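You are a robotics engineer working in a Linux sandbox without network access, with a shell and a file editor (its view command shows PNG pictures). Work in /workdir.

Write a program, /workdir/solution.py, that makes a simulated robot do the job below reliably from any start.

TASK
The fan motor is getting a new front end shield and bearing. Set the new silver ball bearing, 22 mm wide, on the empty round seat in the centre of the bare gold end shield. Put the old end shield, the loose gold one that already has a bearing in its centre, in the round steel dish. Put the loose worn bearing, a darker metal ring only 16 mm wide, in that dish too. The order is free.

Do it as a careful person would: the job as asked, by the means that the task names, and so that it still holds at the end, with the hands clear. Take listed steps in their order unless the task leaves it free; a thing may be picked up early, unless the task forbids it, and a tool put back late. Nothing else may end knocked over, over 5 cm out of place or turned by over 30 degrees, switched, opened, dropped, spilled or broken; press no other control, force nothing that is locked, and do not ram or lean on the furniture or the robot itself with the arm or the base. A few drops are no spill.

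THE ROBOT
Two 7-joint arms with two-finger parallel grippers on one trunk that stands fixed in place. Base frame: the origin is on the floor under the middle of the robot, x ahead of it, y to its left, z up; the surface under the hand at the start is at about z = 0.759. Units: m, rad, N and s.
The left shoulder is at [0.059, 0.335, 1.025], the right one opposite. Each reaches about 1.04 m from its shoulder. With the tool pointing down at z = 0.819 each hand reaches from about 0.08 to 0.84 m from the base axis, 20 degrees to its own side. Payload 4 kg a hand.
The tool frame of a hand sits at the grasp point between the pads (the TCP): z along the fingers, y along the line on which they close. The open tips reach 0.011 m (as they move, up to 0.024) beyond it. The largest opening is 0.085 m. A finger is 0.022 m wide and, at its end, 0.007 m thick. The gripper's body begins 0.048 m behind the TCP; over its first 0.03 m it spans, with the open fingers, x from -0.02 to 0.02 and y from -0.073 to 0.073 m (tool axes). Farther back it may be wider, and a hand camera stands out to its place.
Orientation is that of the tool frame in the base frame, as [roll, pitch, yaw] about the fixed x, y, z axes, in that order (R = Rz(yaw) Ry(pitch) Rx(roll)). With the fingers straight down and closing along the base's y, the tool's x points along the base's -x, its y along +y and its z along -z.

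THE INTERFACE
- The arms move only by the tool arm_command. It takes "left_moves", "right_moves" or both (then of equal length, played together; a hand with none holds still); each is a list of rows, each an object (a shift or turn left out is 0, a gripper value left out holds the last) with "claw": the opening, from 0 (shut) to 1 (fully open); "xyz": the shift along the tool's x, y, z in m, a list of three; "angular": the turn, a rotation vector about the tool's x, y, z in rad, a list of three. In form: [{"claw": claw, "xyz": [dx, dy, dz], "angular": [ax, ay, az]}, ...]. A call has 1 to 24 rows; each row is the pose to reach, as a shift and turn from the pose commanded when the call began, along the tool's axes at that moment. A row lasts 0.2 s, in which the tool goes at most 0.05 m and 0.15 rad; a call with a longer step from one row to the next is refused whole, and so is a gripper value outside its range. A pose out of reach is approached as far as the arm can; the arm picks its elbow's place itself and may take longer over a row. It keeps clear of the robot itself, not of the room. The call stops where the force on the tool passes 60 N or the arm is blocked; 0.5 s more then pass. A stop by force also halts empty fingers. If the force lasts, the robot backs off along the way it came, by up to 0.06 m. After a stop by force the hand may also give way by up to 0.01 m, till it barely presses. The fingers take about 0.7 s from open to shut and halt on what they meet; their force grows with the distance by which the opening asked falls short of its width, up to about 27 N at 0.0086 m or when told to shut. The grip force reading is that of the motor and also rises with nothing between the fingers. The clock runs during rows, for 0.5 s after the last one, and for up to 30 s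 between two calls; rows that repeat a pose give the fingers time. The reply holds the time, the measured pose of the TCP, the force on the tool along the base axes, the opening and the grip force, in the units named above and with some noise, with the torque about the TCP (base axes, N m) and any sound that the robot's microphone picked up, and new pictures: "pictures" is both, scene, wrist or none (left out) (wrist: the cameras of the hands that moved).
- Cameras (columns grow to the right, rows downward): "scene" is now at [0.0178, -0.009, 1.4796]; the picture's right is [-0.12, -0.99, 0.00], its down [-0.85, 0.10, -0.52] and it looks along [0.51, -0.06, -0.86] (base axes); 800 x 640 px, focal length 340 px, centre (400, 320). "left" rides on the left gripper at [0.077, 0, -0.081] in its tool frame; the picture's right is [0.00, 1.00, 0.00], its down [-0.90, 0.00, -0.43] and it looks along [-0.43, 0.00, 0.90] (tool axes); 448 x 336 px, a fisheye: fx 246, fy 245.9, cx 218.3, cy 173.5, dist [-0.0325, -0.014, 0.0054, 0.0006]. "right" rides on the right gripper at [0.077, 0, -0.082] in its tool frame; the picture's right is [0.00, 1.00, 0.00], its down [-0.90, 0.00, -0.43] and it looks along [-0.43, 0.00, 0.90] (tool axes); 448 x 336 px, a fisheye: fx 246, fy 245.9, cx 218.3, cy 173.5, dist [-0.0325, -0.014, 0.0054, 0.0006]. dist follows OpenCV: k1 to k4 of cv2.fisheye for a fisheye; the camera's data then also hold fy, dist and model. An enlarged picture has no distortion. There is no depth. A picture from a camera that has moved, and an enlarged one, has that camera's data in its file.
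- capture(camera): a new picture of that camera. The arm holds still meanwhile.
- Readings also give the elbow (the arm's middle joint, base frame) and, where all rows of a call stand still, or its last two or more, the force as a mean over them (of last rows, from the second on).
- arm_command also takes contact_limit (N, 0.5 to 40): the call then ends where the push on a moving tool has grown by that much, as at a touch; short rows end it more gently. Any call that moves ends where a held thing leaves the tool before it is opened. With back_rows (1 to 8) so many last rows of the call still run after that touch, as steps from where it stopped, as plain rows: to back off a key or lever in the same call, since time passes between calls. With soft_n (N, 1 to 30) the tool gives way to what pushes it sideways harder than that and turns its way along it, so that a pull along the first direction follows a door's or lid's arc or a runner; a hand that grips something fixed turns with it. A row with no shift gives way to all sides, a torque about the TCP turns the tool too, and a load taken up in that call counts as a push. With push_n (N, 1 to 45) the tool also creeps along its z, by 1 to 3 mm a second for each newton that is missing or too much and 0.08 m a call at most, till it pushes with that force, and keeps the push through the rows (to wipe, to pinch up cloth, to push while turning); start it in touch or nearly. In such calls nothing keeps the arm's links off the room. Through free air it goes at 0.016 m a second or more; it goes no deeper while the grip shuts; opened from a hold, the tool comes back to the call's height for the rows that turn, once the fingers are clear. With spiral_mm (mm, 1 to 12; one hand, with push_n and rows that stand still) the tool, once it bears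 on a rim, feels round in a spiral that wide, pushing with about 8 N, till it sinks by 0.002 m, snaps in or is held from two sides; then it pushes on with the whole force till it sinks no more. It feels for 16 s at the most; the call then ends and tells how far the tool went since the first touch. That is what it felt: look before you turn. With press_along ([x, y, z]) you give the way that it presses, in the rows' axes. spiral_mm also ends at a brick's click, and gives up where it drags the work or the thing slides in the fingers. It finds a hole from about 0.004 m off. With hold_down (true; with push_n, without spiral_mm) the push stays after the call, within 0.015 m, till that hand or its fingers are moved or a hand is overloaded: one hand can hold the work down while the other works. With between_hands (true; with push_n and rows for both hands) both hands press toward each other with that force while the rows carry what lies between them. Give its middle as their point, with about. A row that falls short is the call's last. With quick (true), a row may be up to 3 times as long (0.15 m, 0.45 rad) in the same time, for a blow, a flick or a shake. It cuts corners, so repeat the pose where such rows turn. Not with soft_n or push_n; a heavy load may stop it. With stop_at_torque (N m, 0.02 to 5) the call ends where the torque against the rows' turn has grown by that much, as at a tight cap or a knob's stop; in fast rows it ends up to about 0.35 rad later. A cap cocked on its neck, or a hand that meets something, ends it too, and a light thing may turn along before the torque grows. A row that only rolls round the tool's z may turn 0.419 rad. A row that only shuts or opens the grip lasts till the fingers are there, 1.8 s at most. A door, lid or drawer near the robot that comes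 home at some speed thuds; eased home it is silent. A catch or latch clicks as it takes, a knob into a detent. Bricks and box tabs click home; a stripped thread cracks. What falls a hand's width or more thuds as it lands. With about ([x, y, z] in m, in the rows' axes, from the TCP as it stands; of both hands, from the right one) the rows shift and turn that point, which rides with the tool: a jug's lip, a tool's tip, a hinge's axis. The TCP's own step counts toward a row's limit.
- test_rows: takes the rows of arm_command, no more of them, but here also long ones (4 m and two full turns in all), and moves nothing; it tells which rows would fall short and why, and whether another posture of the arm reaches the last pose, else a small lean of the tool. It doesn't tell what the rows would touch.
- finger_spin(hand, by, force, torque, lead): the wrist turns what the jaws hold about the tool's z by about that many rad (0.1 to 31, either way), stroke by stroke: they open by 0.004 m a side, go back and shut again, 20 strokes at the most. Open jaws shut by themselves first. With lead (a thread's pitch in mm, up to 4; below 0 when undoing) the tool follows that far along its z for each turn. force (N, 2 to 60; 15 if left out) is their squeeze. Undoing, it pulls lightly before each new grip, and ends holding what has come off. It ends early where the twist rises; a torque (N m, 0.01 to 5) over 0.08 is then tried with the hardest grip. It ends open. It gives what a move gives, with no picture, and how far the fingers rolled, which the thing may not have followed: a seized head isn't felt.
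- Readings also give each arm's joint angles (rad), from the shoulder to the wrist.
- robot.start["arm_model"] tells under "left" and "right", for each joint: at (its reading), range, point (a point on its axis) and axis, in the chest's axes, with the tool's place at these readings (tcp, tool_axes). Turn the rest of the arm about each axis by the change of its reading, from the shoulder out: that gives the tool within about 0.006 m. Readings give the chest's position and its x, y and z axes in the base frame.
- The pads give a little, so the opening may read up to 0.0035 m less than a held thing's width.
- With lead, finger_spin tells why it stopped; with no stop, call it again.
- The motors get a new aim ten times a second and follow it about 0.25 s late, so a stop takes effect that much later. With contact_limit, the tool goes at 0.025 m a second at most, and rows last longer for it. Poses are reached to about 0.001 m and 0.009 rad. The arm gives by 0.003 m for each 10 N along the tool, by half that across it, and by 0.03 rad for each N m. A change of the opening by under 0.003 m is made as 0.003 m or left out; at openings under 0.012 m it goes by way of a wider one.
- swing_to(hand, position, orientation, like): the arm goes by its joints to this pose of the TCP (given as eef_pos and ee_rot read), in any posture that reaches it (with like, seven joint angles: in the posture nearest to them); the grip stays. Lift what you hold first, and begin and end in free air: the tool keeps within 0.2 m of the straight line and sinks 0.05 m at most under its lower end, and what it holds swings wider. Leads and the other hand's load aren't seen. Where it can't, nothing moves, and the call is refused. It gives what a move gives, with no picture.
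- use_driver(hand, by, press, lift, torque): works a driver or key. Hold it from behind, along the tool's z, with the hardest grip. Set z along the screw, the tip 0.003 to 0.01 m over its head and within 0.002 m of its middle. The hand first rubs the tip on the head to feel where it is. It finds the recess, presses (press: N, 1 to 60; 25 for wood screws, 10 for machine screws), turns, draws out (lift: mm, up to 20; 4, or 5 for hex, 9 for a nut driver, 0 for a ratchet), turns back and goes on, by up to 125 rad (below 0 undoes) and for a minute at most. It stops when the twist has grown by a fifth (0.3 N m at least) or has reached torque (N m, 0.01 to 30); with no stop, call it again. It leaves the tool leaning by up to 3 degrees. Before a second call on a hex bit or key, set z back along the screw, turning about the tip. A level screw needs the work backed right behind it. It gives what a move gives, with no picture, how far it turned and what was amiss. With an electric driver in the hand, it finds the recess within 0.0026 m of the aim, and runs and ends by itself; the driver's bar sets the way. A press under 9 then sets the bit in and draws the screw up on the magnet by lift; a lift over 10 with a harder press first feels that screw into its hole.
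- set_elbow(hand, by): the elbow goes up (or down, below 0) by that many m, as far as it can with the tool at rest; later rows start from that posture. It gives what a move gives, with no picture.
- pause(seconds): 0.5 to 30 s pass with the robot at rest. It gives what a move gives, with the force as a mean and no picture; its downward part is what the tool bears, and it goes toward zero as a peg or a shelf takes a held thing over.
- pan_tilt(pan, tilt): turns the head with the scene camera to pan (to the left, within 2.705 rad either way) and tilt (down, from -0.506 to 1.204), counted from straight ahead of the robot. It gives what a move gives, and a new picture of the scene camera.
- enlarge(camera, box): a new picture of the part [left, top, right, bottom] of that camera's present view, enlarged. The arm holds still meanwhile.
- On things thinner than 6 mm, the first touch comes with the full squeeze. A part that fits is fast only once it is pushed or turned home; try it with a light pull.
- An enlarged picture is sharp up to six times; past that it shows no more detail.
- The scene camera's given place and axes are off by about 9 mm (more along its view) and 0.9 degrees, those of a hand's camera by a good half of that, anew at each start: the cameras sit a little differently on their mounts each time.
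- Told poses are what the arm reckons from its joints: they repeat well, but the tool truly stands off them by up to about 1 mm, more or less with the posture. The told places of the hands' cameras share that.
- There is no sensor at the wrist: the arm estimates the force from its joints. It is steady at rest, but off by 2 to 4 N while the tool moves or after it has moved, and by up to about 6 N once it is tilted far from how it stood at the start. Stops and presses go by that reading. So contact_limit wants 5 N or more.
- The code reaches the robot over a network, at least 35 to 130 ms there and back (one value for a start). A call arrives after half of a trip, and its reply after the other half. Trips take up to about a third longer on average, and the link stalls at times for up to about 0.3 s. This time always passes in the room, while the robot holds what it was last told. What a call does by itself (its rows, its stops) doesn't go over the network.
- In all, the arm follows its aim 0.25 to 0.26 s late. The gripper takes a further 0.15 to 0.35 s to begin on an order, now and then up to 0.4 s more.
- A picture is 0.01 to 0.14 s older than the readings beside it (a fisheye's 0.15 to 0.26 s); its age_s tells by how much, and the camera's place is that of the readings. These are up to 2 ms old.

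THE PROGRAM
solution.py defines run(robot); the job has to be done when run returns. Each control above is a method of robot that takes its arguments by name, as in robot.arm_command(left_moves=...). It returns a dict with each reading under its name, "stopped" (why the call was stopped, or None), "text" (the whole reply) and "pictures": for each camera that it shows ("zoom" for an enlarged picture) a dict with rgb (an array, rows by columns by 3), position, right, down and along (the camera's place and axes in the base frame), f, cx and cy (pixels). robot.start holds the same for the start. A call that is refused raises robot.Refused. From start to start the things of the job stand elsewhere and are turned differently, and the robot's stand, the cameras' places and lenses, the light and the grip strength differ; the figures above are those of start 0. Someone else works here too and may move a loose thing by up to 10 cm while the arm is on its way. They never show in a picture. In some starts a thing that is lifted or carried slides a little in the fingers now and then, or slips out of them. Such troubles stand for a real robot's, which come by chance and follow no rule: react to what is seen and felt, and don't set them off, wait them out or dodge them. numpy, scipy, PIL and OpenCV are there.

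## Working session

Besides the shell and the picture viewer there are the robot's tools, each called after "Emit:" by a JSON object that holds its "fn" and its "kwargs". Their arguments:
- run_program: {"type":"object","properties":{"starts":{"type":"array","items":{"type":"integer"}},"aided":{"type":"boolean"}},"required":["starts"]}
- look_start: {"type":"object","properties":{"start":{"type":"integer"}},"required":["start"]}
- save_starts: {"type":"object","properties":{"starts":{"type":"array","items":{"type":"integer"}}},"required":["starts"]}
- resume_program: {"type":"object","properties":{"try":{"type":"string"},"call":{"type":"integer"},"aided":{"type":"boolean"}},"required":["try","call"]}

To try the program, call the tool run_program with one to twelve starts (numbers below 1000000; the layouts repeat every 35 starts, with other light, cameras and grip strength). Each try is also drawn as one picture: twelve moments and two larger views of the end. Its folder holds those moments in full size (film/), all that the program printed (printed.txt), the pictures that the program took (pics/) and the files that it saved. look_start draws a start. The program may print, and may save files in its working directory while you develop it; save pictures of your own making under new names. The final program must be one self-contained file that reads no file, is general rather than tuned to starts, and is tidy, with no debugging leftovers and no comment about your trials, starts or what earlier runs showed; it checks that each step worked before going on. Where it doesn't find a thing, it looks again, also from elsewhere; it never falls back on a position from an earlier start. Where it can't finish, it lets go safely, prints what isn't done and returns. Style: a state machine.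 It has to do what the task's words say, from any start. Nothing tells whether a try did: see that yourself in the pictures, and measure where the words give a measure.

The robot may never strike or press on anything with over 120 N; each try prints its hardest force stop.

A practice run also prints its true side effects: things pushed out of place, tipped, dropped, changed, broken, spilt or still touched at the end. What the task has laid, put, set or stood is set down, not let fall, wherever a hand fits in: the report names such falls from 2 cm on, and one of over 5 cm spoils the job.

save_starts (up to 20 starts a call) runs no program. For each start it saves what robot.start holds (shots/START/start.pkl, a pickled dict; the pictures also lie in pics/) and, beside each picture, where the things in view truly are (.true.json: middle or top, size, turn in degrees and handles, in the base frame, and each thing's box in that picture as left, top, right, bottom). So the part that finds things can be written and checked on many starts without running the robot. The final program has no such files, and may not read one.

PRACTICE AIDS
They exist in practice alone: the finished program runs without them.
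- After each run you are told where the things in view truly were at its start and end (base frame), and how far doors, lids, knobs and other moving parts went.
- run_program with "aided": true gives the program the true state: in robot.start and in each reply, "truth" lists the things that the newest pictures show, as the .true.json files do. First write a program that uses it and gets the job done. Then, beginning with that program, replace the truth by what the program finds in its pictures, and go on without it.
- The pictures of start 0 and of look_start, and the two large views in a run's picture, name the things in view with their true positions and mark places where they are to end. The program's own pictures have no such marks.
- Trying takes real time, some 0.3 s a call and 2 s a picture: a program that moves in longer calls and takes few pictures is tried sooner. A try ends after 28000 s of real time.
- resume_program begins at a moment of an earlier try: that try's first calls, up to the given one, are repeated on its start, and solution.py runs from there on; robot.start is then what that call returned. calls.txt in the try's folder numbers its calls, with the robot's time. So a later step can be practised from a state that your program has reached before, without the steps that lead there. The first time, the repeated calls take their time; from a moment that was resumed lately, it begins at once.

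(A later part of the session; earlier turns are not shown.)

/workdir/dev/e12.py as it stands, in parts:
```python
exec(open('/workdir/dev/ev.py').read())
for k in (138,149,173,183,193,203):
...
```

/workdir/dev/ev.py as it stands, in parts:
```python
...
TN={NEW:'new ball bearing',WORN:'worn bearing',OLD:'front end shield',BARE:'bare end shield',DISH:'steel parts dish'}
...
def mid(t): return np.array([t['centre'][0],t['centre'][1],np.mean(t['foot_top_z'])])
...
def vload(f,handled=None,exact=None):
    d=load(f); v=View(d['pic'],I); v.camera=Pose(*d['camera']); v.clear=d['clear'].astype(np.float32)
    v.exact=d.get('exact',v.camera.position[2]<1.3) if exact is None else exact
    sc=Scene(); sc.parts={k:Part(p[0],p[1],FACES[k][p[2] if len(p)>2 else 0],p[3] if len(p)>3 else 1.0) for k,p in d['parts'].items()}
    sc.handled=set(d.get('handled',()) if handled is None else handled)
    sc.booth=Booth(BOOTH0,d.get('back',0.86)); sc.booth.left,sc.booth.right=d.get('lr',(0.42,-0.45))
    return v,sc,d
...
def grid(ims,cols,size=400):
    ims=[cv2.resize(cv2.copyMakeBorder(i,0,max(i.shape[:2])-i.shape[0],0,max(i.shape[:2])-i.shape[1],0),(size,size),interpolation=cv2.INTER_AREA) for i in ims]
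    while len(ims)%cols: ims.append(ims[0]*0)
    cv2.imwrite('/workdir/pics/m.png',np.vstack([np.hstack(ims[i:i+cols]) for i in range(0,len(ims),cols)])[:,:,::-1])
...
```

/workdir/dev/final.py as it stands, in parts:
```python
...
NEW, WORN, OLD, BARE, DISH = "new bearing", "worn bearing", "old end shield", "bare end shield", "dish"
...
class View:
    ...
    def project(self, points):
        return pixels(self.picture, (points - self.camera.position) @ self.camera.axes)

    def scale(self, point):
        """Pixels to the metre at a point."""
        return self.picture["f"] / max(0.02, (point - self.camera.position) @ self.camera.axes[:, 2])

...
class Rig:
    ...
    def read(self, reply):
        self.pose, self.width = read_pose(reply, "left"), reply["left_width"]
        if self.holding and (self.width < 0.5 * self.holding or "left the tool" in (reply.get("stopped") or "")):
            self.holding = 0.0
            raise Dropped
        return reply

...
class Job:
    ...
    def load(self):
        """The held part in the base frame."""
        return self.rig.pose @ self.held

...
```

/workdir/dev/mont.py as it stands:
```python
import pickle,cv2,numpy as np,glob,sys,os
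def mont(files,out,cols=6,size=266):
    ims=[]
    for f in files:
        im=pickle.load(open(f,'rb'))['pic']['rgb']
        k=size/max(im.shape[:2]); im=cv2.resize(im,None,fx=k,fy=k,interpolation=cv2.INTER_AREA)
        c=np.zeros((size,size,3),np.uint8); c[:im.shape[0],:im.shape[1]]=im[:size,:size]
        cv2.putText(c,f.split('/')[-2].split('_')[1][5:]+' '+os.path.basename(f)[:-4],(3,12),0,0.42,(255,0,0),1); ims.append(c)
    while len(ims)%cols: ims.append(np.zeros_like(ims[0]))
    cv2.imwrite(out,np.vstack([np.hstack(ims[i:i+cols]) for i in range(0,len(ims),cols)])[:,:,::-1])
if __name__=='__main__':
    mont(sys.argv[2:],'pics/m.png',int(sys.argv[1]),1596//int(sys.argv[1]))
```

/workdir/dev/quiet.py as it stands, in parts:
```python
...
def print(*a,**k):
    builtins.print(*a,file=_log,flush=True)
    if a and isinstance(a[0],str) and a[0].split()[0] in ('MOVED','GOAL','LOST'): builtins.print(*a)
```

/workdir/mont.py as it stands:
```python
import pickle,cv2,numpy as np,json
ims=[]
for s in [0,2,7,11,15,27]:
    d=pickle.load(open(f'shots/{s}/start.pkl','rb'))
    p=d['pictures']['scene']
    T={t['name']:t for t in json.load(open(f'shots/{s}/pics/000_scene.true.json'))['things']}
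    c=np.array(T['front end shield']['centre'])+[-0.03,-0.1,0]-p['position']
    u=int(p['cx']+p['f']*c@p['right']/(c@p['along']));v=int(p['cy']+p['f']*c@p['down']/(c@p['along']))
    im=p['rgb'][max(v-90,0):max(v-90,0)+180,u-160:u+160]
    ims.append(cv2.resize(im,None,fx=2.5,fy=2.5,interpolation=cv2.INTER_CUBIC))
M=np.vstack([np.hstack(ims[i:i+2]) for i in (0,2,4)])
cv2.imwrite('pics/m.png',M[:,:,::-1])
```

```bash
cd /workdir; sed -n '/== GRASP worn/,$p' runs/014_start12/log.txt | cut -c1-175 | head -150
```

```text
== GRASP worn bearing t77 #27
   grasp plan worn bearing w 0.016 cost 5.7 open 0.030 [0.8053 0.1292 0.787 ] tilt 33 az -15
   #28 t82.3 arm 4  [0.7669 0.1403 0.8463] rot [-0.58 -0.27] w 0.0296 f [-3.  2.  0.] q6 0.35 el [0.38 0.29 1.3 ] 
   #29 t86.1 arm 12 8 [0.798  0.1309 0.8002] rot [-0.58 -0.26] w 0.0296 f [-1.  2.  1.] q6 0.34 el [0.41 0.28 1.25] 
   view v031 left [0.812 0.127 0.766] 0.02
   see worn bearing [0.8117 0.1274 0.76  ] q0.97 sl0 err [-0.3 -0.6 -0. ] tilt 0
   #32 t89.4 arm 5 8 [0.8054 0.1293 0.7862] rot [-0.58 -0.27] w 0.0296 f [-2.  2.  1.] q6 0.34 el [0.42 0.28 1.24] 
   #33 t90.2 arm 1  [0.8052 0.1284 0.7884] rot [-0.58 -0.26] w 0.0296 f [-0.  1.  0.] q6 0.34 el [0.42 0.28 1.24] 
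   #34 t91.1 arm 1  [0.8052 0.129  0.786 ] rot [-0.58 -0.27] w 0.0296 f [-2.  2.  1.] q6 0.33 el [0.42 0.28 1.24] 
   #35 t92.0 arm 1  [0.8061 0.1294 0.7877] rot [-0.58 -0.26] w 0.0296 f [-1.  2. -1.] q6 0.34 el [0.42 0.28 1.24] 
   #36 t93.6 arm 3  [0.8062 0.1293 0.7882] rot [-0.58 -0.26] w 0.0157 f [-1.  2. -0.] q6 0.34 el [0.42 0.28 1.24] 
   #37 t95.4 arm 5  [0.8059 0.13   0.8415] rot [-0.58 -0.26] w 0.0157 f [ 0.  2. -1.] q6 0.45 el [0.4  0.29 1.27] 
== CARRY worn bearing t95 #37
   release plan worn bearing cost 0.0 open 0.026 [ 0.7402 -0.1894  0.801 ] tilt 33 az -38
   #38 t96.9 arm 19  [0.7787 0.0855 0.842 ] rot [-0.58 -0.33] w 0.0 f [-1. -0. -0.] q6 0.41 el [0.39 0.27 1.28] stopped in row 4 (left hand): the held thing left the tool; the
   !! Dropped ()
== RECOVER worn bearing t97 #38
   #39 t97.8 arm 1  [0.7788 0.0858 0.8522] rot [-0.58 -0.33] w 0.0 f [ 0.  2. -0.] q6 0.44 el [0.39 0.28 1.28] 
== CHOOSE worn bearing t98 #39
== INSPECT worn bearing t98 #39
   #40 t101.2 arm 13  [ 0.6868 -0.1493  0.9241] rot [-0.45 -0.66] w 0.0853 f [-1.  0.  0.] q6 0.96 el [0.37 0.16 1.25] 
   view v042 left [ 0.715 -0.17   0.802] 0.114
   see dish [ 0.7153 -0.1699  0.76  ] q0.97 sl0 err [ 0.3  0.1 -0. ] tilt 0
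   #43 t105.9 arm 13  [0.7521 0.0936 0.8628] rot [-0.45 -0.34] w 0.0853 f [-0.  2.  1.] q6 0.65 el [0.39 0.28 1.28] 
   view v045 left [0.785 0.083 0.766] 0.078
   see worn bearing
   #46 t114.0 arm 9  [0.7524 0.0739 0.8623] rot [-0.45  0.27] w 0.0853 f [-2. -0.  0.] q6 0.87 el [0.37 0.18 1.27] 
   view v048 left [0.785 0.083 0.766] 0.078
   see worn bearing
   !! Missing ('worn bearing',)
== SEARCH worn bearing t115 #48
   #49 t121.3 arm 11  [0.8009 0.1422 0.9524] rot [-0.45 -0.25] w 0.0853 f [-2.  0. -0.] q6 0.93 el [0.38 0.3  1.29] 
   view v051 left [0.835 0.133 0.76 ] 0.098
   see worn bearing
   #52 t132.0 arm 6  [0.7933 0.049  0.9504] rot [-0.5  -0.38] w 0.0853 f [-0.  0.  0.] q6 0.89 el [0.39 0.26 1.28] 
   view v054 left [0.835 0.033 0.76 ] 0.098
   see worn bearing
   #55 t142.0 arm 7  [0.7012 0.1437 0.9531] rot [-0.45 -0.29] w 0.0853 f [-2. -1.  2.] q6 0.70 el [0.32 0.31 1.36] 
   view v057 left [0.735 0.133 0.76 ] 0.098
   see worn bearing
   #58 t151.5 arm 6  [0.7027 0.0464 0.9527] rot [-0.45 -0.42] w 0.0853 f [-2.  0. -0.] q6 0.79 el [0.34 0.27 1.34] 
   view v060 left [0.735 0.033 0.76 ] 0.098
   see worn bearing
   #61 t163.1 arm 15  [0.3702 0.1487 0.9907] rot [-0.26 -0.01] w 0.0853 f [-0.  1.  0.] q6 0.86 el [0.08 0.33 1.44] 
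   #62 t165.9 arm 10  [0.3688 0.4196 1.0193] rot [-0.26  0.  ] w 0.0853 f [-1.  0.  1.] q6 0.92 el [0.01 0.33 1.44] 
   view v065 scene [0.72  0.169 0.76 ] 0.22
   view v067 scene [ 0.72  -0.169  0.76 ] 0.22
   see worn bearing [0.909  0.2216 0.76  ] q0.56 sl0 err [ 93.  129.6  -5. ] tilt 90 [0.9306 0.2041 0.76  ] q0.53 sl0 err [114.6 112.1  -5. ] tilt 90
   #68 t178.3 arm 24  [0.7636 0.216  0.9896] rot [-0.66 -0.1 ] w 0.0853 f [-2.  1.  2.] q6 0.48 el [0.3  0.32 1.37] 
   #69 t180.7 arm 8  [0.8475 0.2295 0.8472] rot [-0.75 -0.13] w 0.0853 f [-0. -1.  2.] q6 0.15 el [0.4  0.31 1.27] 
   view v071 left [0.909 0.222 0.766] 0.048
   see worn bearing
   #72 t186.2 arm 3  [0.87   0.2141 0.8462] rot [-0.75 -0.14] w 0.0853 f [-3.  1.  0.] q6 0.21 el [0.41 0.31 1.25] 
   view v074 left [0.931 0.204 0.766] 0.048
   see worn bearing
   see worn bearing [ 0.8285 -0.2992  0.76  ] q0.47 sl0 err [  12.5 -391.2   -5. ] tilt 90
   #75 t197.5 arm 18  [ 0.7742 -0.2559  0.842 ] rot [-0.85 -0.69] w 0.0853 f [-2.  2. -1.] q6 0.38 el [0.39 0.11 1.15] 
   view v077 left [ 0.829 -0.299  0.766] 0.048
   see worn bearing
   #78 t206.2 arm 24  [0.5166 0.2589 0.9524] rot [-0.45  0.16] w 0.0853 f [0. 0. 1.] q6 0.47 el [0.15 0.3  1.44] 
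   #79 t207.1 arm 1  [0.517  0.2591 0.9525] rot [-0.45  0.16] w 0.0853 f [-1.  1. -1.] q6 0.47 el [0.15 0.3  1.43] 
   view v081 left [0.55  0.265 0.76 ] 0.098
   see worn bearing
   #82 t217.3 arm 9  [0.5189 0.1039 0.9527] rot [-0.45 -0.47] w 0.0853 f [-2.  1.  0.] q6 0.46 el [0.19 0.3  1.42] 
   view v084 left [0.55  0.088 0.76 ] 0.098
   see worn bearing
   #85 t226.6 arm 8  [ 0.5223 -0.0668  0.953 ] rot [-0.45 -0.71] w 0.0853 f [-0.  1.  1.] q6 0.60 el [0.24 0.23 1.39] 
   view v087 left [ 0.55  -0.088  0.76 ] 0.098
   see worn bearing
   #88 t235.4 arm 8  [ 0.5276 -0.2379  0.9522] rot [-0.44 -0.88] w 0.0853 f [-1.  1.  1.] q6 0.86 el [0.29 0.13 1.31] 
   view v090 left [ 0.55  -0.265  0.76 ] 0.098
   see worn bearing
   #91 t247.1 arm 20  [0.6673 0.256  0.9542] rot [-0.45  0.19] w 0.0853 f [-1.  2. -1.] q6 0.64 el [0.27 0.28 1.39] 
   view v093 left [0.7   0.265 0.76 ] 0.098
   see worn bearing
   #94 t255.5 arm 8  [0.6676 0.1007 0.9521] rot [-0.45 -0.36] w 0.0853 f [-3.  1.  1.] q6 0.66 el [0.29 0.28 1.37] 
   view v096 left [0.7   0.088 0.76 ] 0.098
   see worn bearing
   #97 t263.4 arm 8  [ 0.6697 -0.0699  0.9525] rot [-0.45 -0.59] w 0.0853 f [-2.  2.  0.] q6 0.83 el [0.33 0.2  1.32] 
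   view v099 left [ 0.7   -0.088  0.76 ] 0.098
   see worn bearing
   #100 t271.0 arm 8  [ 0.6598 -0.2289  0.9489] rot [-0.55 -0.75] w 0.0853 f [-2.  1. -0.] q6 0.87 el [0.34 0.12 1.26] 
   view v102 left [ 0.7   -0.265  0.76 ] 0.098
   see worn bearing
   #103 t281.0 arm 20  [0.8162 0.2577 0.9526] rot [-0.45  0.21] w 0.0853 f [0. 1. 0.] q6 0.96 el [0.38 0.28 1.29] 
   view v105 left [0.85  0.265 0.76 ] 0.098
   see worn bearing
   #106 t288.8 arm 8  [0.8082 0.1007 0.9513] rot [-0.5 -0.3] w 0.0853 f [-2.  1. -2.] q6 0.87 el [0.38 0.26 1.29] 
   view v108 left [0.85  0.088 0.76 ] 0.098
   see worn bearing [0.919  0.1216 0.76  ] q0.46 sl0 err [103.   29.6  -5. ] tilt 90
   #109 t297.0 arm 10  [0.8498 0.1176 0.8408] rot [-0.85  0.05] w 0.0853 f [-2.  2.  0.] q6 0.14 el [0.37 0.13 1.23] 
   view v111 left [0.919 0.122 0.766] 0.048
   see worn bearing
   #112 t302.8 arm 12  [ 0.7942 -0.0588  0.9449] rot [-0.6  -0.49] w 0.0853 f [-1.  0.  1.] q6 0.78 el [0.38 0.2  1.26] 
   view v114 left [ 0.85  -0.088  0.76 ] 0.098
   see worn bearing
   #115 t310.6 arm 7  [ 0.7708 -0.2047  0.9284] rot [-0.8  -0.65] w 0.0853 f [-0.  1. -1.] q6 0.50 el [0.37 0.13 1.23] 
   view v117 left [ 0.85  -0.265  0.76 ] 0.098
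   see worn bearing
   #118 t322.0 arm 23  [0.3871 0.2612 0.9531] rot [-0.45  0.11] w 0.0853 f [-0.  0.  1.] q6 0.49 el [0.05 0.35 1.44] 
   view v120 left [0.42  0.265 0.76 ] 0.098
   see worn bearing
   #121 t330.1 arm 10  [0.3912 0.1078 0.9534] rot [-0.45 -0.6 ] w 0.0853 f [-1.  2. -0.] q6 0.38 el [0.08 0.31 1.44] 
   view v123 left [0.42  0.088 0.76 ] 0.098
   see worn bearing
   #124 t337.7 arm 8  [ 0.3966 -0.0627  0.9522] rot [-0.44 -0.87] w 0.0853 f [-3. -1. -1.] q6 0.48 el [0.14 0.22 1.42] 
   view v126 left [ 0.42  -0.088  0.76 ] 0.098
   see worn bearing [ 0.3247 -0.1183  0.76  ] q0.46 sl0 err [-491.3 -210.3   -5. ] tilt 90
   #127 t347.8 arm 8  [ 0.3091 -0.0931  0.8629] rot [-0.4  -1.04] w 0.0853 f [-1.  0. -0.] q6 0.23 el [0.15 0.17 1.4 ] 
   view v129 left [ 0.325 -0.118  0.766] 0.048
   see worn bearing
   #130 t354.3 arm 10  [ 0.4013 -0.2356  0.9524] rot [-0.44 -1.03] w 0.0853 f [-1.  1.  1.] q6 0.69 el [0.17 0.11 1.37] 
   view v132 left [ 0.42  -0.265  0.76 ] 0.098
   see worn bearing
   #133 t365.0 arm 16  [0.37   0.1482 0.9882] rot [-0.26  0.  ] w 0.0853 f [-1. -1.  0.] q6 0.84 el [0.07 0.31 1.45] 
   #134 t367.7 arm 10  [0.3704 0.4203 1.0191] rot [-0.26  0.  ] w 0.0853 f [-1.  1. -1.] q6 1.00 el [-0.    0.48  1.42] 
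   view v137 scene [0.72  0.169 0.76 ] 0.22
   view v139 scene [ 0.72  -0.169  0.76 ] 0.22
   see worn bearing [0.9244 0.1531 0.76  ] q0.56 sl0 err [108.4  61.1  -5. ] tilt 90 [0.9241 0.2472 0.76  ] q0.50 sl0 err [108.1 155.2  -5. ] tilt 90
   #140 t379.8 arm 24  [0.7732 0.1456 0.9916] rot [-0.71  0.07] w 0.0853 f [-2.  2.  1.] q6 0.52 el [0.28 0.16 1.34] 
   #141 t382.1 arm 8  [0.8591 0.1449 0.8461] rot [-0.8   0.08] w 0.0853 f [-2.  2.  0.] q6 0.23 el [0.37 0.13 1.23] 
   view v143 left [0.924 0.153 0.766] 0.048
   see worn bearing
   #144 t388.7 arm 6  [0.8621 0.2523 0.8463] rot [-0.76 -0.09] w 0.0853 f [-2.  2.  3.] q6 0.15 el [0.41 0.3  1.26] 
   view v146 left [0.924 0.247 0.766] 0.048
   see worn bearing
   see worn bearing [ 0.8296 -0.2996  0.76  ] q0.50 sl0 err [  13.6 -391.6   -5. ] tilt 90 [ 0.7624 -0.0733  0.76  ] q0.48 sl0 err [ -53.6 -165.3   -5. ] tilt 90
   #147 t401.0 arm 20  [ 0.7757 -0.2558  0.8411] rot [-0.84 -0.69] w 0.0853 f [-3.  2. -1.] q6 0.37 el [0.37 0.08 1.16] 
   view v149 left [ 0.83  -0.3    0.766] 0.048
   see worn bearing
   #150 t406.9 arm 9  [ 0.7335 -0.0554  0.8621] rot [-0.46 -0.52] w 0.0853 f [-2. -0.  0.] q6 0.73 el [0.36 0.16 1.26] 
   view v152 left [ 0.762 -0.073  0.766] 0.048
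   see worn bearing
== CHOOSE worn bearing t408 #152
== INSPECT old end shield t408 #152
   #153 t413.3 arm 8  [ 0.6879 -0.1492  0.9242] rot [-0.45 -0.65] w 0.0853 f [-1.  2. -0.] q6 0.93 el [0.34 0.12 1.26] 
   view v155 left [ 0.715 -0.17   0.802] 0.114
   see dish
   #156 t417.1 arm 9  [ 0.6683 -0.1677  0.9206] rot [-0.55 -0.06] w 0.0853 f [-1.  2.  1.] q6 0.96 el [0.27 0.04 1.24] 
   view v158 left [ 0.715 -0.17   0.802] 0.114
   see dish
   !! Missing ('dish',)
== SEARCH old end shield t418 #158
   #159 t420.9 arm 9  [ 0.7276 -0.096   0.9508] rot [-0.5  -0.57] w 0.0853 f [-2.  0.  1.] q6 0.88 el [0.34 0.15 1.28] 
   view v161 left [ 0.765 -0.12   0.76 ] 0.164
   see dish
   #162 t424.1 arm 5  [ 0.7154 -0.1813  0.9449] rot [-0.6  -0.66] w 0.0853 f [-1.  2.  0.] q6 0.77 el [0.33 0.12 1.26] 
   view v164 left [ 0.765 -0.22   0.76 ] 0.164
   see dish [ 0.7622 -0.2502  0.76  ] q0.94 sl0 err [ 0.2 -0.2 -0. ] tilt 0
   #165 t426.9 arm 4  [ 0.7176 -0.2136  0.9185] rot [-0.65 -0.7 ] w 0.0853 f [-2.  1.  1.] q6 0.67 el [0.34 0.1  1.24] 
```

View /workdir/runs/014_start12/film.png

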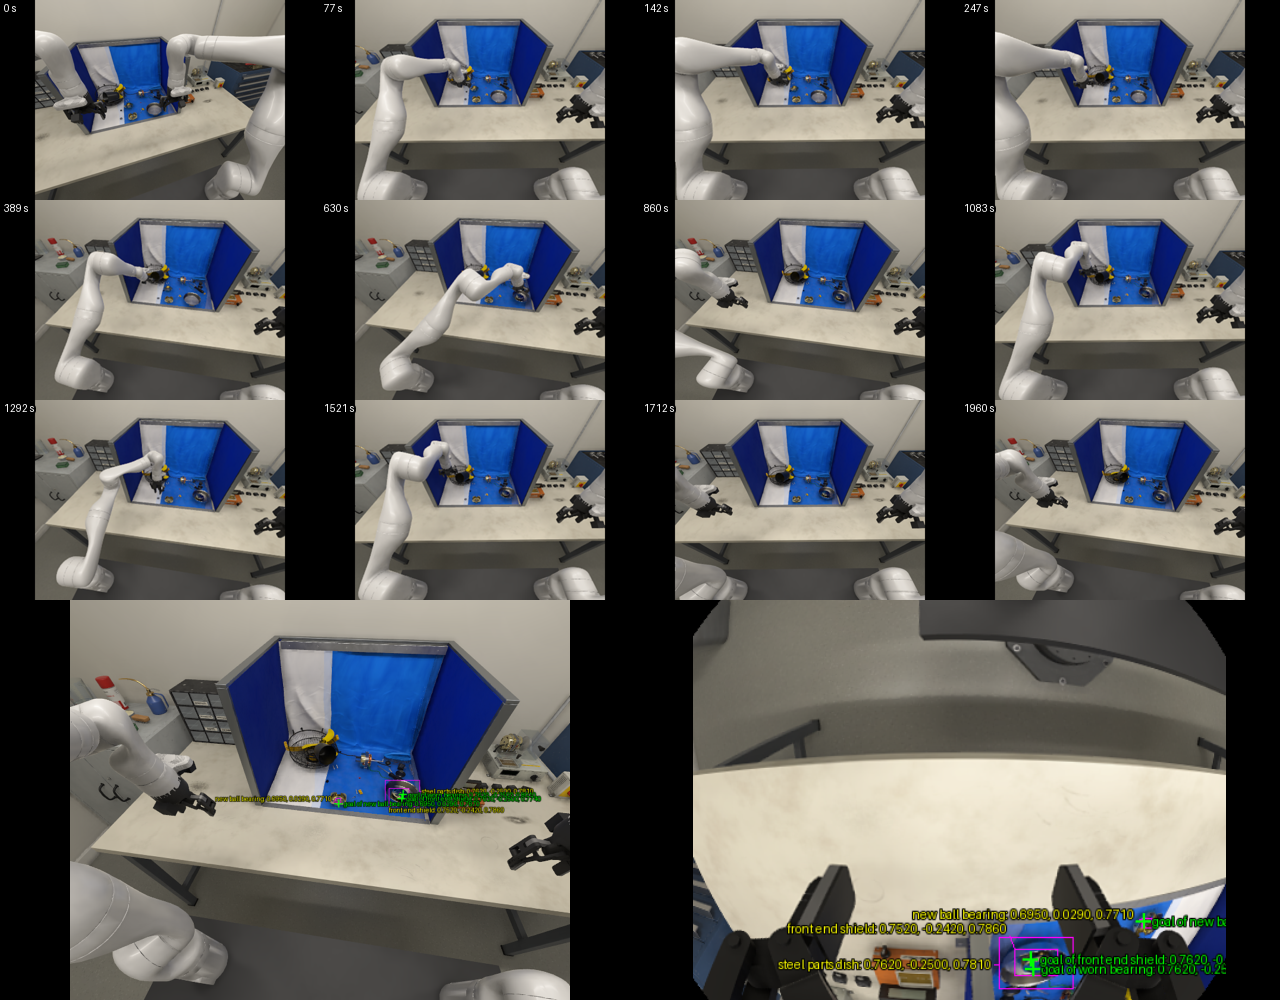

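```bash
cd /workdir; cat > dev/tr.py <<'EOF'
import sys,glob,pickle,numpy as np
last={}
for f in sorted(glob.glob(sys.argv[1]+'/v*.pkl')):
    T=pickle.load(open(f,'rb'))['truth']
    for k,t in T.items():
        s=np.array([*t['centre'][:2],np.mean(t['foot_top_z']) if 'foot_top_z' in t else 0,(t.get('tilt') or 0)/1000])
        if k in last and abs(s-last[k]).max()>0.004: print(f[-8:-4],k,np.round(s[:3],3),'tilt',t.get('tilt'))
        last[k]=s
EOF
python3 dev/tr.py runs/014_start12 | head -40; echo; python3 dev/tr.py runs/014_start13; sed -n '/INJECTED/,$p' runs/014_start13/log.txt | cut -c1-150 | head -24; sed -n '/INJECTED/,$p' runs/014_start12/log.txt | cut -c1-150 | head -50; python3 dev/mont.py 4 runs/014_start12/v{045,048,051,057}.pkl runs/014_start13/v{069,072,075,078}.pkl
```

```text
   INJECTED drop old end shield 0.058 [ 0.624  -0.1123  0.815 ]
   #65 t143.5 arm 14  [ 0.6204 -0.1095  0.8408] rot [-0.58 -0.72] w 0.0136 f [-0. -0.  0.] q6 0.32 el [0.35 0.2  1.3 ] 
   !! Dropped ()
== RECOVER old end shield t144 #65
   #66 t144.4 arm 1  [ 0.6204 -0.1093  0.8516] rot [-0.58 -0.72] w 0.0136 f [-0.  1. -2.] q6 0.34 el [0.35 0.2  1.31] 
== CHOOSE old end shield t144 #66
== INSPECT old end shield t144 #66
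   #67 t146.2 arm 6  [ 0.5891 -0.1454  0.9244] rot [-0.45 -0.74] w 0.0853 f [-1.  1.  1.] q6 0.78 el [0.34 0.2  1.31] 
   view v069 left [ 0.615 -0.17   0.802] 0.114
   see dish [ 0.6156 -0.1699  0.76  ] q0.97 sl0 err [ 0.6  0.1 -0. ] tilt 0
   #70 t149.2 arm 4  [ 0.5964 -0.0904  0.894 ] rot [-0.45 -0.67] w 0.0853 f [0. 2. 2.] q6 0.64 el [0.33 0.22 1.32] 
   view v072 left [ 0.624 -0.113  0.784] 0.115
   see old end shield
   #73 t170.7 arm 8  [ 0.589  -0.1102  0.894 ] rot [-0.45 -0.07] w 0.0853 f [-2.  1.  1.] q6 0.84 el [0.28 0.12 1.31] 
   view v075 left [ 0.624 -0.113  0.784] 0.115
   see old end shield
   !! Missing ('old end shield',)
== SEARCH old end shield t172 #75
   #76 t192.8 arm 9  [ 0.6437 -0.0431  0.9532] rot [-0.45 -0.57] w 0.0853 f [-1. -1.  1.] q6 0.79 el [0.33 0.24 1.34] 
   view v078 left [ 0.674 -0.063  0.76 ] 0.135
   see old end shield
   #79 t219.8 arm 6  [ 0.6456 -0.1394  0.9528] rot [-0.45 -0.68] w 0.0853 f [-1.  0.  1.] q6 0.93 el [0.35 0.19 1.29] 
   view v081 left [ 0.674 -0.163  0.76 ] 0.135
   see old end shield
   INJECTED drop old end shield 0.092 [ 0.7304 -0.164   0.815 ]
   #181 t456.5 arm 18  [ 0.7265 -0.161   0.8435] rot [-0.7  -0.69] w 0.0 f [-3.  0.  1.] q6 0.34 el [0.36 0.12 1.24] 
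   !! Dropped ()
== RECOVER old end shield t456 #181
   #182 t457.4 arm 1  [ 0.7267 -0.161   0.8533] rot [-0.7  -0.69] w 0.0 f [-1.  0.  1.] q6 0.36 el [0.35 0.13 1.25] 
== CHOOSE old end shield t457 #182
== INSPECT old end shield t457 #182
   #183 t459.2 arm 6  [ 0.7171 -0.2125  0.9156] rot [-0.65 -0.69] w 0.0847 f [-2.  1.  0.] q6 0.66 el [0.34 0.1  1.24] 
   view v185 left [ 0.762 -0.25   0.802] 0.114
   see dish [ 0.7621 -0.2504  0.76  ] q0.94 sl0 err [ 0.1 -0.4 -0. ] tilt 0
   #186 t462.2 arm 5  [ 0.7022 -0.1445  0.8971] rot [-0.45 -0.64] w 0.0847 f [-1. -0.  2.] q6 0.89 el [0.34 0.11 1.25] 
   view v188 left [ 0.73  -0.164  0.784] 0.115
   see old end shield
   #189 t479.3 arm 9  [ 0.6848 -0.1617  0.8905] rot [-0.55 -0.04] w 0.0847 f [-2.  1.  1.] q6 0.92 el [0.28 0.03 1.22] 
   view v191 left [ 0.73  -0.164  0.784] 0.115
   see old end shield
   !! Missing ('old end shield',)
== SEARCH old end shield t480 #191
   #192 t495.5 arm 9  [ 0.7423 -0.0903  0.9507] rot [-0.5  -0.56] w 0.0847 f [-2.  1. -2.] q6 0.92 el [0.35 0.14 1.27] 
   view v194 left [ 0.78  -0.114  0.76 ] 0.135
   see old end shield
   #195 t521.8 arm 5  [ 0.7293 -0.1756  0.9448] rot [-0.59 -0.65] w 0.0847 f [-2.  0.  0.] q6 0.83 el [0.34 0.11 1.25] 
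   view v197 left [ 0.78  -0.214  0.76 ] 0.135
   see old end shield
   #198 t548.5 arm 6  [ 0.6512 -0.0936  0.9531] rot [-0.45 -0.62] w 0.0847 f [-2.  1. -2.] q6 0.81 el [0.29 0.15 1.33] 
   view v200 left [ 0.68  -0.114  0.76 ] 0.135
   see old end shield [ 0.677  -0.0873  0.76  ] q0.90B sl0 err [-0.   0.7 -0. ] tilt 180
   #201 t554.9 arm 4  [ 0.6487 -0.0675  0.8946] rot [-0.45 -0.6 ] w 0.0847 f [-3.  2.  0.] q6 0.63 el [0.3  0.15 1.32] 
   view v203 left [ 0.677 -0.087  0.784] 0.085
   see old end shield [ 0.677  -0.0877  0.76  ] q0.80B sl0 err [ 0.   0.3 -0. ] tilt 180
== CHOOSE old end shield t556 #203
== INSPECT old end shield t556 #203
   #204 t560.8 arm 8  [ 0.7174 -0.2141  0.9151] rot [-0.65 -0.7 ] w 0.0847 f [-2.  2. -0.] q6 0.67 el [0.33 0.09 1.24] 
   view v206 left [ 0.762 -0.25   0.802] 0.114
   see dish [ 0.7621 -0.2503  0.76  ] q0.93 sl0 err [ 0.1 -0.3 -0. ] tilt 0
   #207 t564.6 arm 8  [ 0.6479 -0.0684  0.8951] rot [-0.45 -0.6 ] w 0.0847 f [-2.  1.  0.] q6 0.63 el [0.3  0.15 1.32] 
   view v209 left [ 0.677 -0.088  0.784] 0.085
   see old end shield [ 0.6771 -0.0876  0.76  ] q0.82B sl0 err [ 0.1  0.4 -0. ] tilt 180
== GRASP old end shield t566 #209
   grasp plan old end shield w 0.070 cost 9.9 open 0.085 [ 0.6753 -0.0837  0.7875] tilt 40 az -65
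   #210 t571.2 arm 9  [ 0.6541 -0.0381  0.8476] rot [-0.7  -1.14] w 0.0847 f [-2.  1. -0.] q6 0.32 el [0.4  0.32 1.28] 
   #211 t573.5 arm 8 8 [ 0.6638 -0.0607  0.817 ] rot [-0.7  -1.12] w 0.0847 f [-2.  0. -0.] q6 0.29 el [0.41 0.3  1.25] 
   view v213 left [ 0.677 -0.088  0.784] 0.057
   see old end shield [ 0.6767 -0.088   0.76  ] q0.67B sl0 err [-0.3  0.  -0. ] tilt 180
   #214 t591.1 arm 14 8 [ 0.6751 -0.0835  0.7873] rot [-0.7  -1.13] w 0.0847 f [-2.  2. -0.] q6 0.29 el [0.43 0.28 1.22] 
   #215 t592.8 arm 3  [ 0.6751 -0.0834  0.7877] rot [-0.7  -1.13] w 0.0693 f [-2.  2. -0.] q6 0.28 el [0.43 0.28 1.22] 
   #216 t594.4 arm 5  [ 0.6749 -0.084   0.8426] rot [-0.7  -1.14] w 0.0693 f [-2.  1. -0.] q6 0.38 el [0.41 0.28 1.26] 
== CARRY old end shield t594 #216
   release plan old end shield cost 1.3 open 0.080 [ 0.7496 -0.2399  0.8015] tilt 40 az -40
   #217 t597.1 arm 10  [ 0.7498 -0.2392  0.8413] rot [-0.7  -0.69] w 0.0693 f [-1.  2. -2.] q6 0.59 el [0.35 0.07 1.17] Traceback (most recent call last):
  File "/workdir/dev/tr.py", line 6, in <module>
    s=np.array([*t['centre'][:2],np.mean(t['foot_top_z']) if 'foot_top_z' in t else 0,(t.get('tilt') or 0)/1000])
                 ~^^^^^^^^^^
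KeyError: 'centre'
Traceback (most recent call last):
  File "/workdir/dev/tr.py", line 6, in <module>
    s=np.array([*t['centre'][:2],np.mean(t['foot_top_z']) if 'foot_top_z' in t else 0,(t.get('tilt') or 0)/1000])
                 ~^^^^^^^^^^
KeyError: 'centre'
```

View /workdir/pics/m.png

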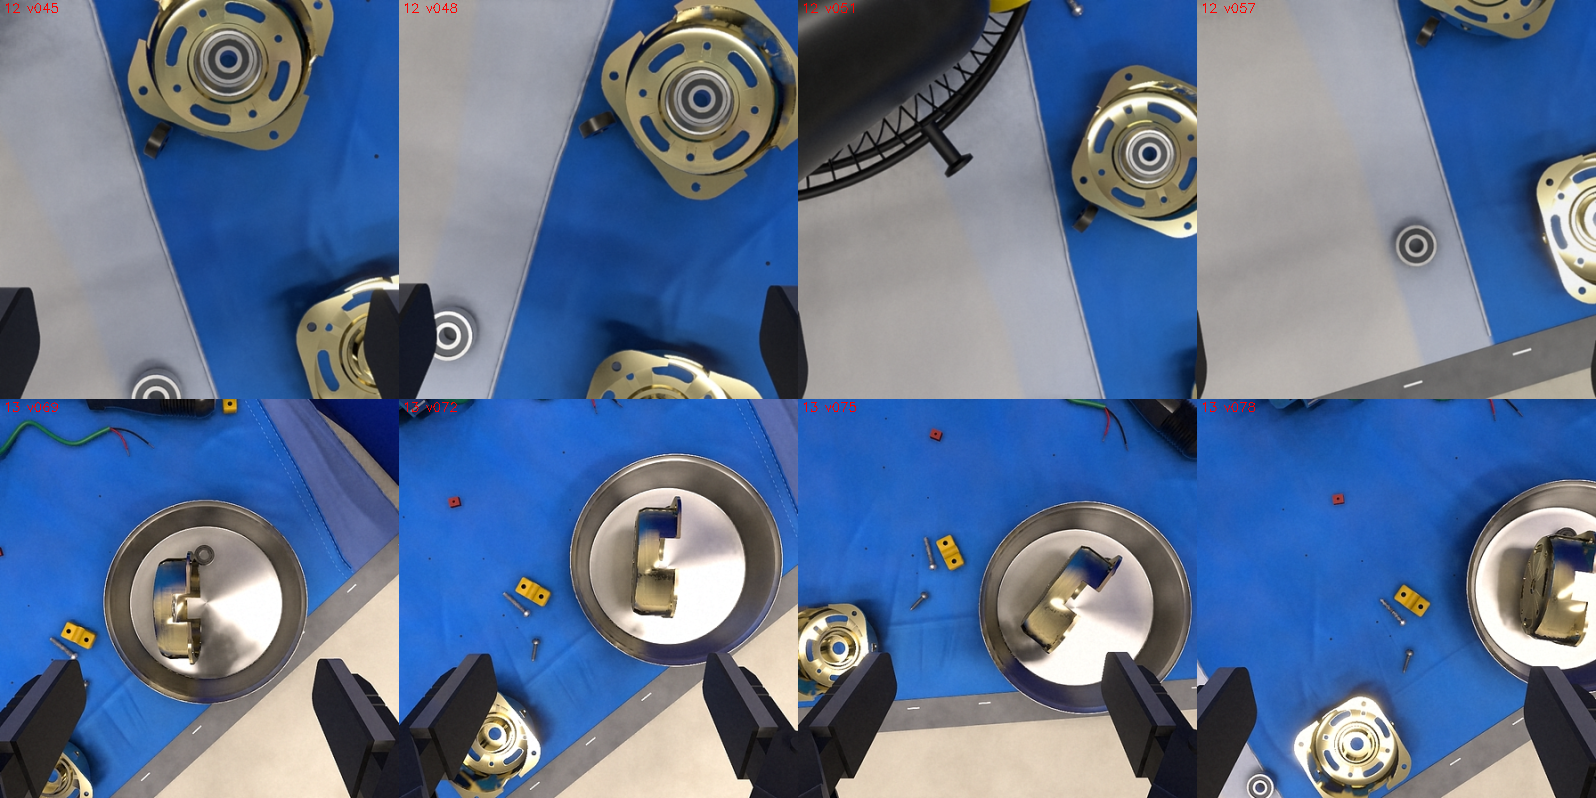

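```bash
cd /workdir; sed -i "s/    for k,t in T.items():/    for k,t in T.items():\n        if 'centre' not in t: continue/" dev/tr.py; python3 dev/tr.py runs/014_start12 | head -40; echo; python3 dev/tr.py runs/014_start13; grep -n -i -E 'someone|moved' runs/014_start12/*.txt | head; grep -B6 -A3 'Blocked' runs/014_start12/log.txt | cut -c1-230 | head -40; python3 - <<'EOF'
import pickle,glob,json
seen={}
for f in glob.glob('/workdir/runs/014_start12/v0*.pkl')+glob.glob('/workdir/runs/014_start13/v0*.pkl'):
    for k,t in pickle.load(open(f,'rb'))['truth'].items():
        if '12' in f.split('/')[-2][-2:]: seen.setdefault(k,t)
for k,t in seen.items(): print(k,{a:b for a,b in t.items() if a in('centre','size','foot_top_z','top')})
EOF
```

```text
v024 motor screw [ 0.769 -0.053  0.762] tilt 87
v042 worn bearing [0.816 0.092 0.768] tilt 90
v051 motor screw [0.934 0.072 0.762] tilt 87
v054 motor screw [0.944 0.054 0.762] tilt 87
v060 motor screw [ 0.769 -0.053  0.762] tilt 87
v071 motor screw [0.944 0.054 0.762] tilt 87
v074 motor cover [0.937 0.177 0.854] tilt 99
v074 motor cowl [0.967 0.143 0.804] tilt 11
v074 rear fan guard [1.002 0.201 0.822] tilt 13
v074 fan yoke [1.031 0.217 0.822] tilt 33
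v074 fan propeller [1.052 0.144 0.832] tilt 12
v074 front fan guard [1.005 0.188 0.786] tilt 180
v074 black fan cord [1.055 0.009 0.   ] tilt None
v074 left front guard clip [0.86  0.222 0.   ] tilt None
v084 motor cover [0.943 0.163 0.853] tilt 104
v093 motor cowl [0.973 0.136 0.804] tilt 11
v093 rear fan guard [1.003 0.196 0.822] tilt 12
v093 fan propeller [1.061 0.141 0.833] tilt 13
v099 motor screw [ 0.769 -0.053  0.762] tilt 87
v105 left front guard clip [0.86  0.207 0.   ] tilt None
v108 motor screw [0.944 0.054 0.762] tilt 87
v111 motor screw [0.934 0.072 0.762] tilt 87
v114 motor screw [ 0.769 -0.053  0.762] tilt 87
v143 motor screw [0.944 0.054 0.762] tilt 87
v152 steel parts dish [ 0.762 -0.25   0.781] tilt 0
v152 motor screw [ 0.769 -0.053  0.762] tilt 87
v173 motor screw [0.944 0.054 0.762] tilt 87
v185 front end shield [ 0.677 -0.088  0.772] tilt 180
v188 motor screw [ 0.769 -0.053  0.762] tilt 87
v219 front end shield [ 0.753 -0.242  0.819] tilt 180
v230 front end shield [ 0.752 -0.242  0.786] tilt 180
v246 motor screw [0.944 0.054 0.762] tilt 87
v246 right front guard clip [0.99  0.052 0.   ] tilt None
v252 motor screw [ 0.769 -0.053  0.762] tilt 87
v282 motor screw [0.944 0.054 0.762] tilt 87
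v285 motor screw [ 0.769 -0.053  0.762] tilt 87
v311 motor screw [0.944 0.054 0.762] tilt 87
v317 motor screw [ 0.769 -0.053  0.762] tilt 87
v333 new ball bearing [0.71  0.127 0.802] tilt 0
v343 new ball bearing [0.705 0.118 0.81 ] tilt 1

v024 motor screw [ 0.669 -0.053  0.762] tilt 87
v038 worn bearing [ 0.642 -0.196  0.817] tilt 4
v049 worn bearing [ 0.644 -0.196  0.777] tilt 0
v057 motor screw [0.844 0.054 0.762] tilt 87
v069 front end shield [ 0.624 -0.153  0.809] tilt 87
v069 motor screw [ 0.669 -0.053  0.762] tilt 87
v112 motor screw [0.844 0.054 0.762] tilt 87
v115 motor screw [ 0.669 -0.053  0.762] tilt 87
v124 motor screw [0.844 0.054 0.762] tilt 87
v127 motor screw [0.834 0.072 0.762] tilt 87
v153 motor screw [ 0.669 -0.053  0.762] tilt 87
v171 new ball bearing [0.594 0.03  0.801] tilt 0
v182 new ball bearing [0.595 0.03  0.77 ] tilt 0
v217 motor screw [0.844 0.054 0.762] tilt 87
v220 motor screw [ 0.669 -0.053  0.762] tilt 87
v229 motor screw [0.844 0.054 0.762] tilt 87
v232 motor screw [0.834 0.072 0.762] tilt 87
   release plan new bearing cost 8.3 open 0.032 [0.6934 0.0299 0.7936] tilt 2 az -26
   #336 t911.9 arm 5  [0.7047 0.1199 0.8235] rot [-0.05 -0.32] w 0.0212 f [-2. -1.  0.] q6 1.62 el [0.47 0.35 1.1 ] 
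   #337 t912.8 arm 19 8 [0.7046 0.1189 0.8232] rot [-0.05 -0.32] w 0.0212 f [-2.  0. -0.] q6 1.62 el [0.47 0.35 1.1 ] 
   #338 t913.6 arm 4  [0.7038 0.1179 0.8221] rot [-0.05 -0.32] w 0.0212 f [-1.  1. -0.] q6 1.60 el [0.47 0.35 1.1 ] 
   #339 t914.5 arm 4  [0.7038 0.118  0.8222] rot [-0.05 -0.32] w 0.0212 f [-1.  1. -0.] q6 1.60 el [0.47 0.35 1.1 ] 
   #340 t915.4 arm 4  [0.7033 0.1167 0.8225] rot [-0.06 -0.32] w 0.0212 f [-2.  3.  0.] q6 1.59 el [0.47 0.35 1.1 ] 
   !! Blocked ()
== RECOVER new bearing t915 #340
   #341 t916.4 arm 1  [0.7039 0.1177 0.8321] rot [-0.06 -0.32] w 0.0212 f [-1.  1. -1.] q6 1.61 el [0.47 0.35 1.11] 
== LAY_ASIDE new bearing t916 #341
--
   release plan new bearing cost 8.2 open 0.032 [0.6934 0.0292 0.7925] tilt 2 az -26
   #506 t1306.0 arm 5  [0.7088 0.1266 0.8236] rot [-0.04 -0.3 ] w 0.0212 f [-1.  2.  1.] q6 1.59 el [0.47 0.35 1.11] 
   #507 t1306.8 arm 21 8 [0.7082 0.1256 0.823 ] rot [-0.05 -0.3 ] w 0.0212 f [-1.  1.  1.] q6 1.58 el [0.47 0.35 1.11] 
   #508 t1307.7 arm 4  [0.7083 0.1243 0.823 ] rot [-0.04 -0.31] w 0.0212 f [-1. -0.  1.] q6 1.58 el [0.47 0.35 1.11] 
   #509 t1308.5 arm 4  [0.7073 0.1234 0.8216] rot [-0.05 -0.3 ] w 0.0212 f [-1.  1.  2.] q6 1.60 el [0.47 0.35 1.1 ] 
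   #510 t1309.4 arm 4  [0.7076 0.1223 0.8216] rot [-0.05 -0.31] w 0.0212 f [-2.  1.  1.] q6 1.60 el [0.47 0.35 1.1 ] 
   !! Blocked ()
== RECOVER new bearing t1309 #510
   #511 t1310.5 arm 1  [0.7069 0.1232 0.8318] rot [-0.05 -0.3 ] w 0.0212 f [-2.  1.  1.] q6 1.62 el [0.47 0.35 1.1 ] 
== LAY_ASIDE new bearing t1310 #511
steel parts dish {'centre': [0.715, -0.17, 0.781], 'size': [0.15, 0.146, 0.042], 'foot_top_z': [0.76, 0.802]}
front end shield {'centre': [0.84, 0.051, 0.772], 'size': [0.071, 0.071, 0.024], 'foot_top_z': [0.76, 0.784]}
dish {'top': [0.715, -0.17, 0.774], 'size': [0.094, 0.094]}
new ball bearing {'centre': [0.71, 0.13, 0.763], 'size': [0.022, 0.022, 0.007], 'foot_top_z': [0.76, 0.767]}
bearing seat {'top': [0.695, 0.03, 0.767], 'size': [0.024, 0.024]}
worn bearing {'centre': [0.816, 0.092, 0.768], 'size': [0.016, 0.016, 0.006], 'foot_top_z': [0.757, 0.779]}
bare end shield {'centre': [0.695, 0.03, 0.772], 'size': [0.071, 0.071, 0.024], 'foot_top_z': [0.76, 0.784]}
motor cover {'centre': [0.943, 0.163, 0.853], 'size': [0.099, 0.099, 0.134], 'foot_top_z': [0.769, 0.937]}
long self-tapping screw {'centre': [0.729, -0.041, 0.763], 'size': [0.007, 0.007, 0.02], 'foot_top_z': [0.757, 0.768]}
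motor screw {'centre': [0.944, 0.054, 0.763], 'size': [0.007, 0.007, 0.028], 'foot_top_z': [0.757, 0.768]}
motor cowl {'centre': [0.967, 0.143, 0.805], 'size': [0.097, 0.097, 0.022], 'foot_top_z': [0.784, 0.825]}
right front guard clip {'centre': [0.955, 0.072, 0.814]}
plain yoke clamp {'centre': [0.768, -0.071, 0.763], 'size': [0.027, 0.014, 0.007], 'foot_top_z': [0.76, 0.767]}
rear fan guard {'centre': [1.002, 0.201, 0.823], 'size': [0.267, 0.277, 0.05], 'foot_top_z': [0.755, 0.89]}
fibre spacer {'centre': [0.87, -0.065, 0.761], 'size': [0.008, 0.007, 0.003], 'foot_top_z': [0.76, 0.763]}
fan yoke {'centre': [1.031, 0.217, 0.822], 'size': [0.305, 0.027, 0.126], 'foot_top_z': [0.744, 0.901]}
fan propeller {'centre': [1.052, 0.144, 0.832], 'size': [0.192, 0.206, 0.038], 'foot_top_z': [0.79, 0.874]}
front fan guard {'centre': [1.005, 0.188, 0.785], 'size': [0.267, 0.267, 0.051], 'foot_top_z': [0.76, 0.811]}
rear end shield {'centre': [0.976, -0.062, 0.797], 'size': [0.071, 0.071, 0.049], 'foot_top_z': [0.761, 0.832]}
wound stator {'centre': [0.975, -0.094, 0.797], 'size': [0.073, 0.075, 0.046], 'foot_top_z': [0.76, 0.833]}
rotor shaft {'centre': [0.975, -0.097, 0.797]}
cross-head screwdriver {'centre': [0.905, -0.222, 0.771], 'size': [0.193, 0.025, 0.025], 'foot_top_z': [0.754, 0.787]}
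steel-bushed yoke clamp {'centre': [0.832, -0.304, 0.763], 'size': [0.025, 0.012, 0.007], 'foot_top_z': [0.76, 0.767]}
green motor lead {'centre': [0.916, -0.154, 0.768]}
base cap {'centre': [0.926, -0.271, 0.764], 'size': [0.05, 0.049, 0.008], 'foot_top_z': [0.76, 0.768]}
fan capacitor {'centre': [0.975, -0.284, 0.769], 'size': [0.036, 0.04, 0.018], 'foot_top_z': [0.76, 0.778]}
propeller nut {'centre': [1.01, -0.214, 0.767], 'size': [0.028, 0.028, 0.014], 'foot_top_z': [0.76, 0.773]}
lead ends {'centre': [0.864, -0.218, 0.761], 'size': [0.021, 0.03, 0.003], 'foot_top_z': [0.76, 0.763]}
black fan cord {'centre': [1.055, 0.009, 0.787]}
left front guard clip {'centre': [0.86, 0.222, 0.821]}
neon mains tester {'centre': [0.942, -0.332, 0.767], 'size': [0.126, 0.014, 0.014], 'foot_top_z': [0.76, 0.774]}
meter switch {'centre': [0.716, -0.56, 0.782]}
```

```bash
cd /workdir; cat > dev/crop.py <<'EOF'
exec(open('/workdir/dev/ev.py').read())
def crop(f,name,r,im=None):
    v,sc,d=vload(f); t=d['truth'][TN[name]]; c=mid(t); uv=v.project(c); h=int(r*v.scale(c))
    im=v.picture['rgb'] if im is None else im
    M=np.float32([[200/h,0,200-uv[0]*200/h],[0,200/h,200-uv[1]*200/h]])
    out=cv2.warpAffine(im,M,(400,400)); s=v.camera.position-c
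    cv2.putText(out,'%s %.0fdeg'%(f[-8:-4],np.degrees(np.arccos(s[2]/np.linalg.norm(s)))),(2,14),0,0.5,(255,0,0)); return out
EOF
python3 - <<'EOF'
exec(open('/workdir/dev/crop.py').read())
print(load('runs/014_start13/v072.pkl')['truth'][TN[OLD]]); print(load('runs/014_start12/v045.pkl')['truth'][TN[WORN]])
grid([crop('runs/014_start13/v%03d.pkl'%k,OLD,0.055) for k in (69,72,75,78,81,84,87,93)]+[crop('runs/014_start12/v%03d.pkl'%k,WORN,0.016) for k in (45,48,51,54,57,60,65,108)],4)
EOF
```

```text
{'name': 'front end shield', 'centre': [0.624, -0.153, 0.809], 'size': [0.071, 0.071, 0.024], 'yaw': -41.0, 'tilt': 87, 'foot_top_z': [0.773, 0.845]}
{'name': 'worn bearing', 'centre': [0.816, 0.092, 0.768], 'size': [0.016, 0.016, 0.006], 'yaw': -48.0, 'tilt': 90, 'foot_top_z': [0.757, 0.779]}Traceback (most recent call last):
  File "<stdin>", line 3, in <module>
  File "<string>", line 3, in crop
  File "<string>", line 13, in vload
  File "<string>", line 4, in load
IndexError: list index out of range
```

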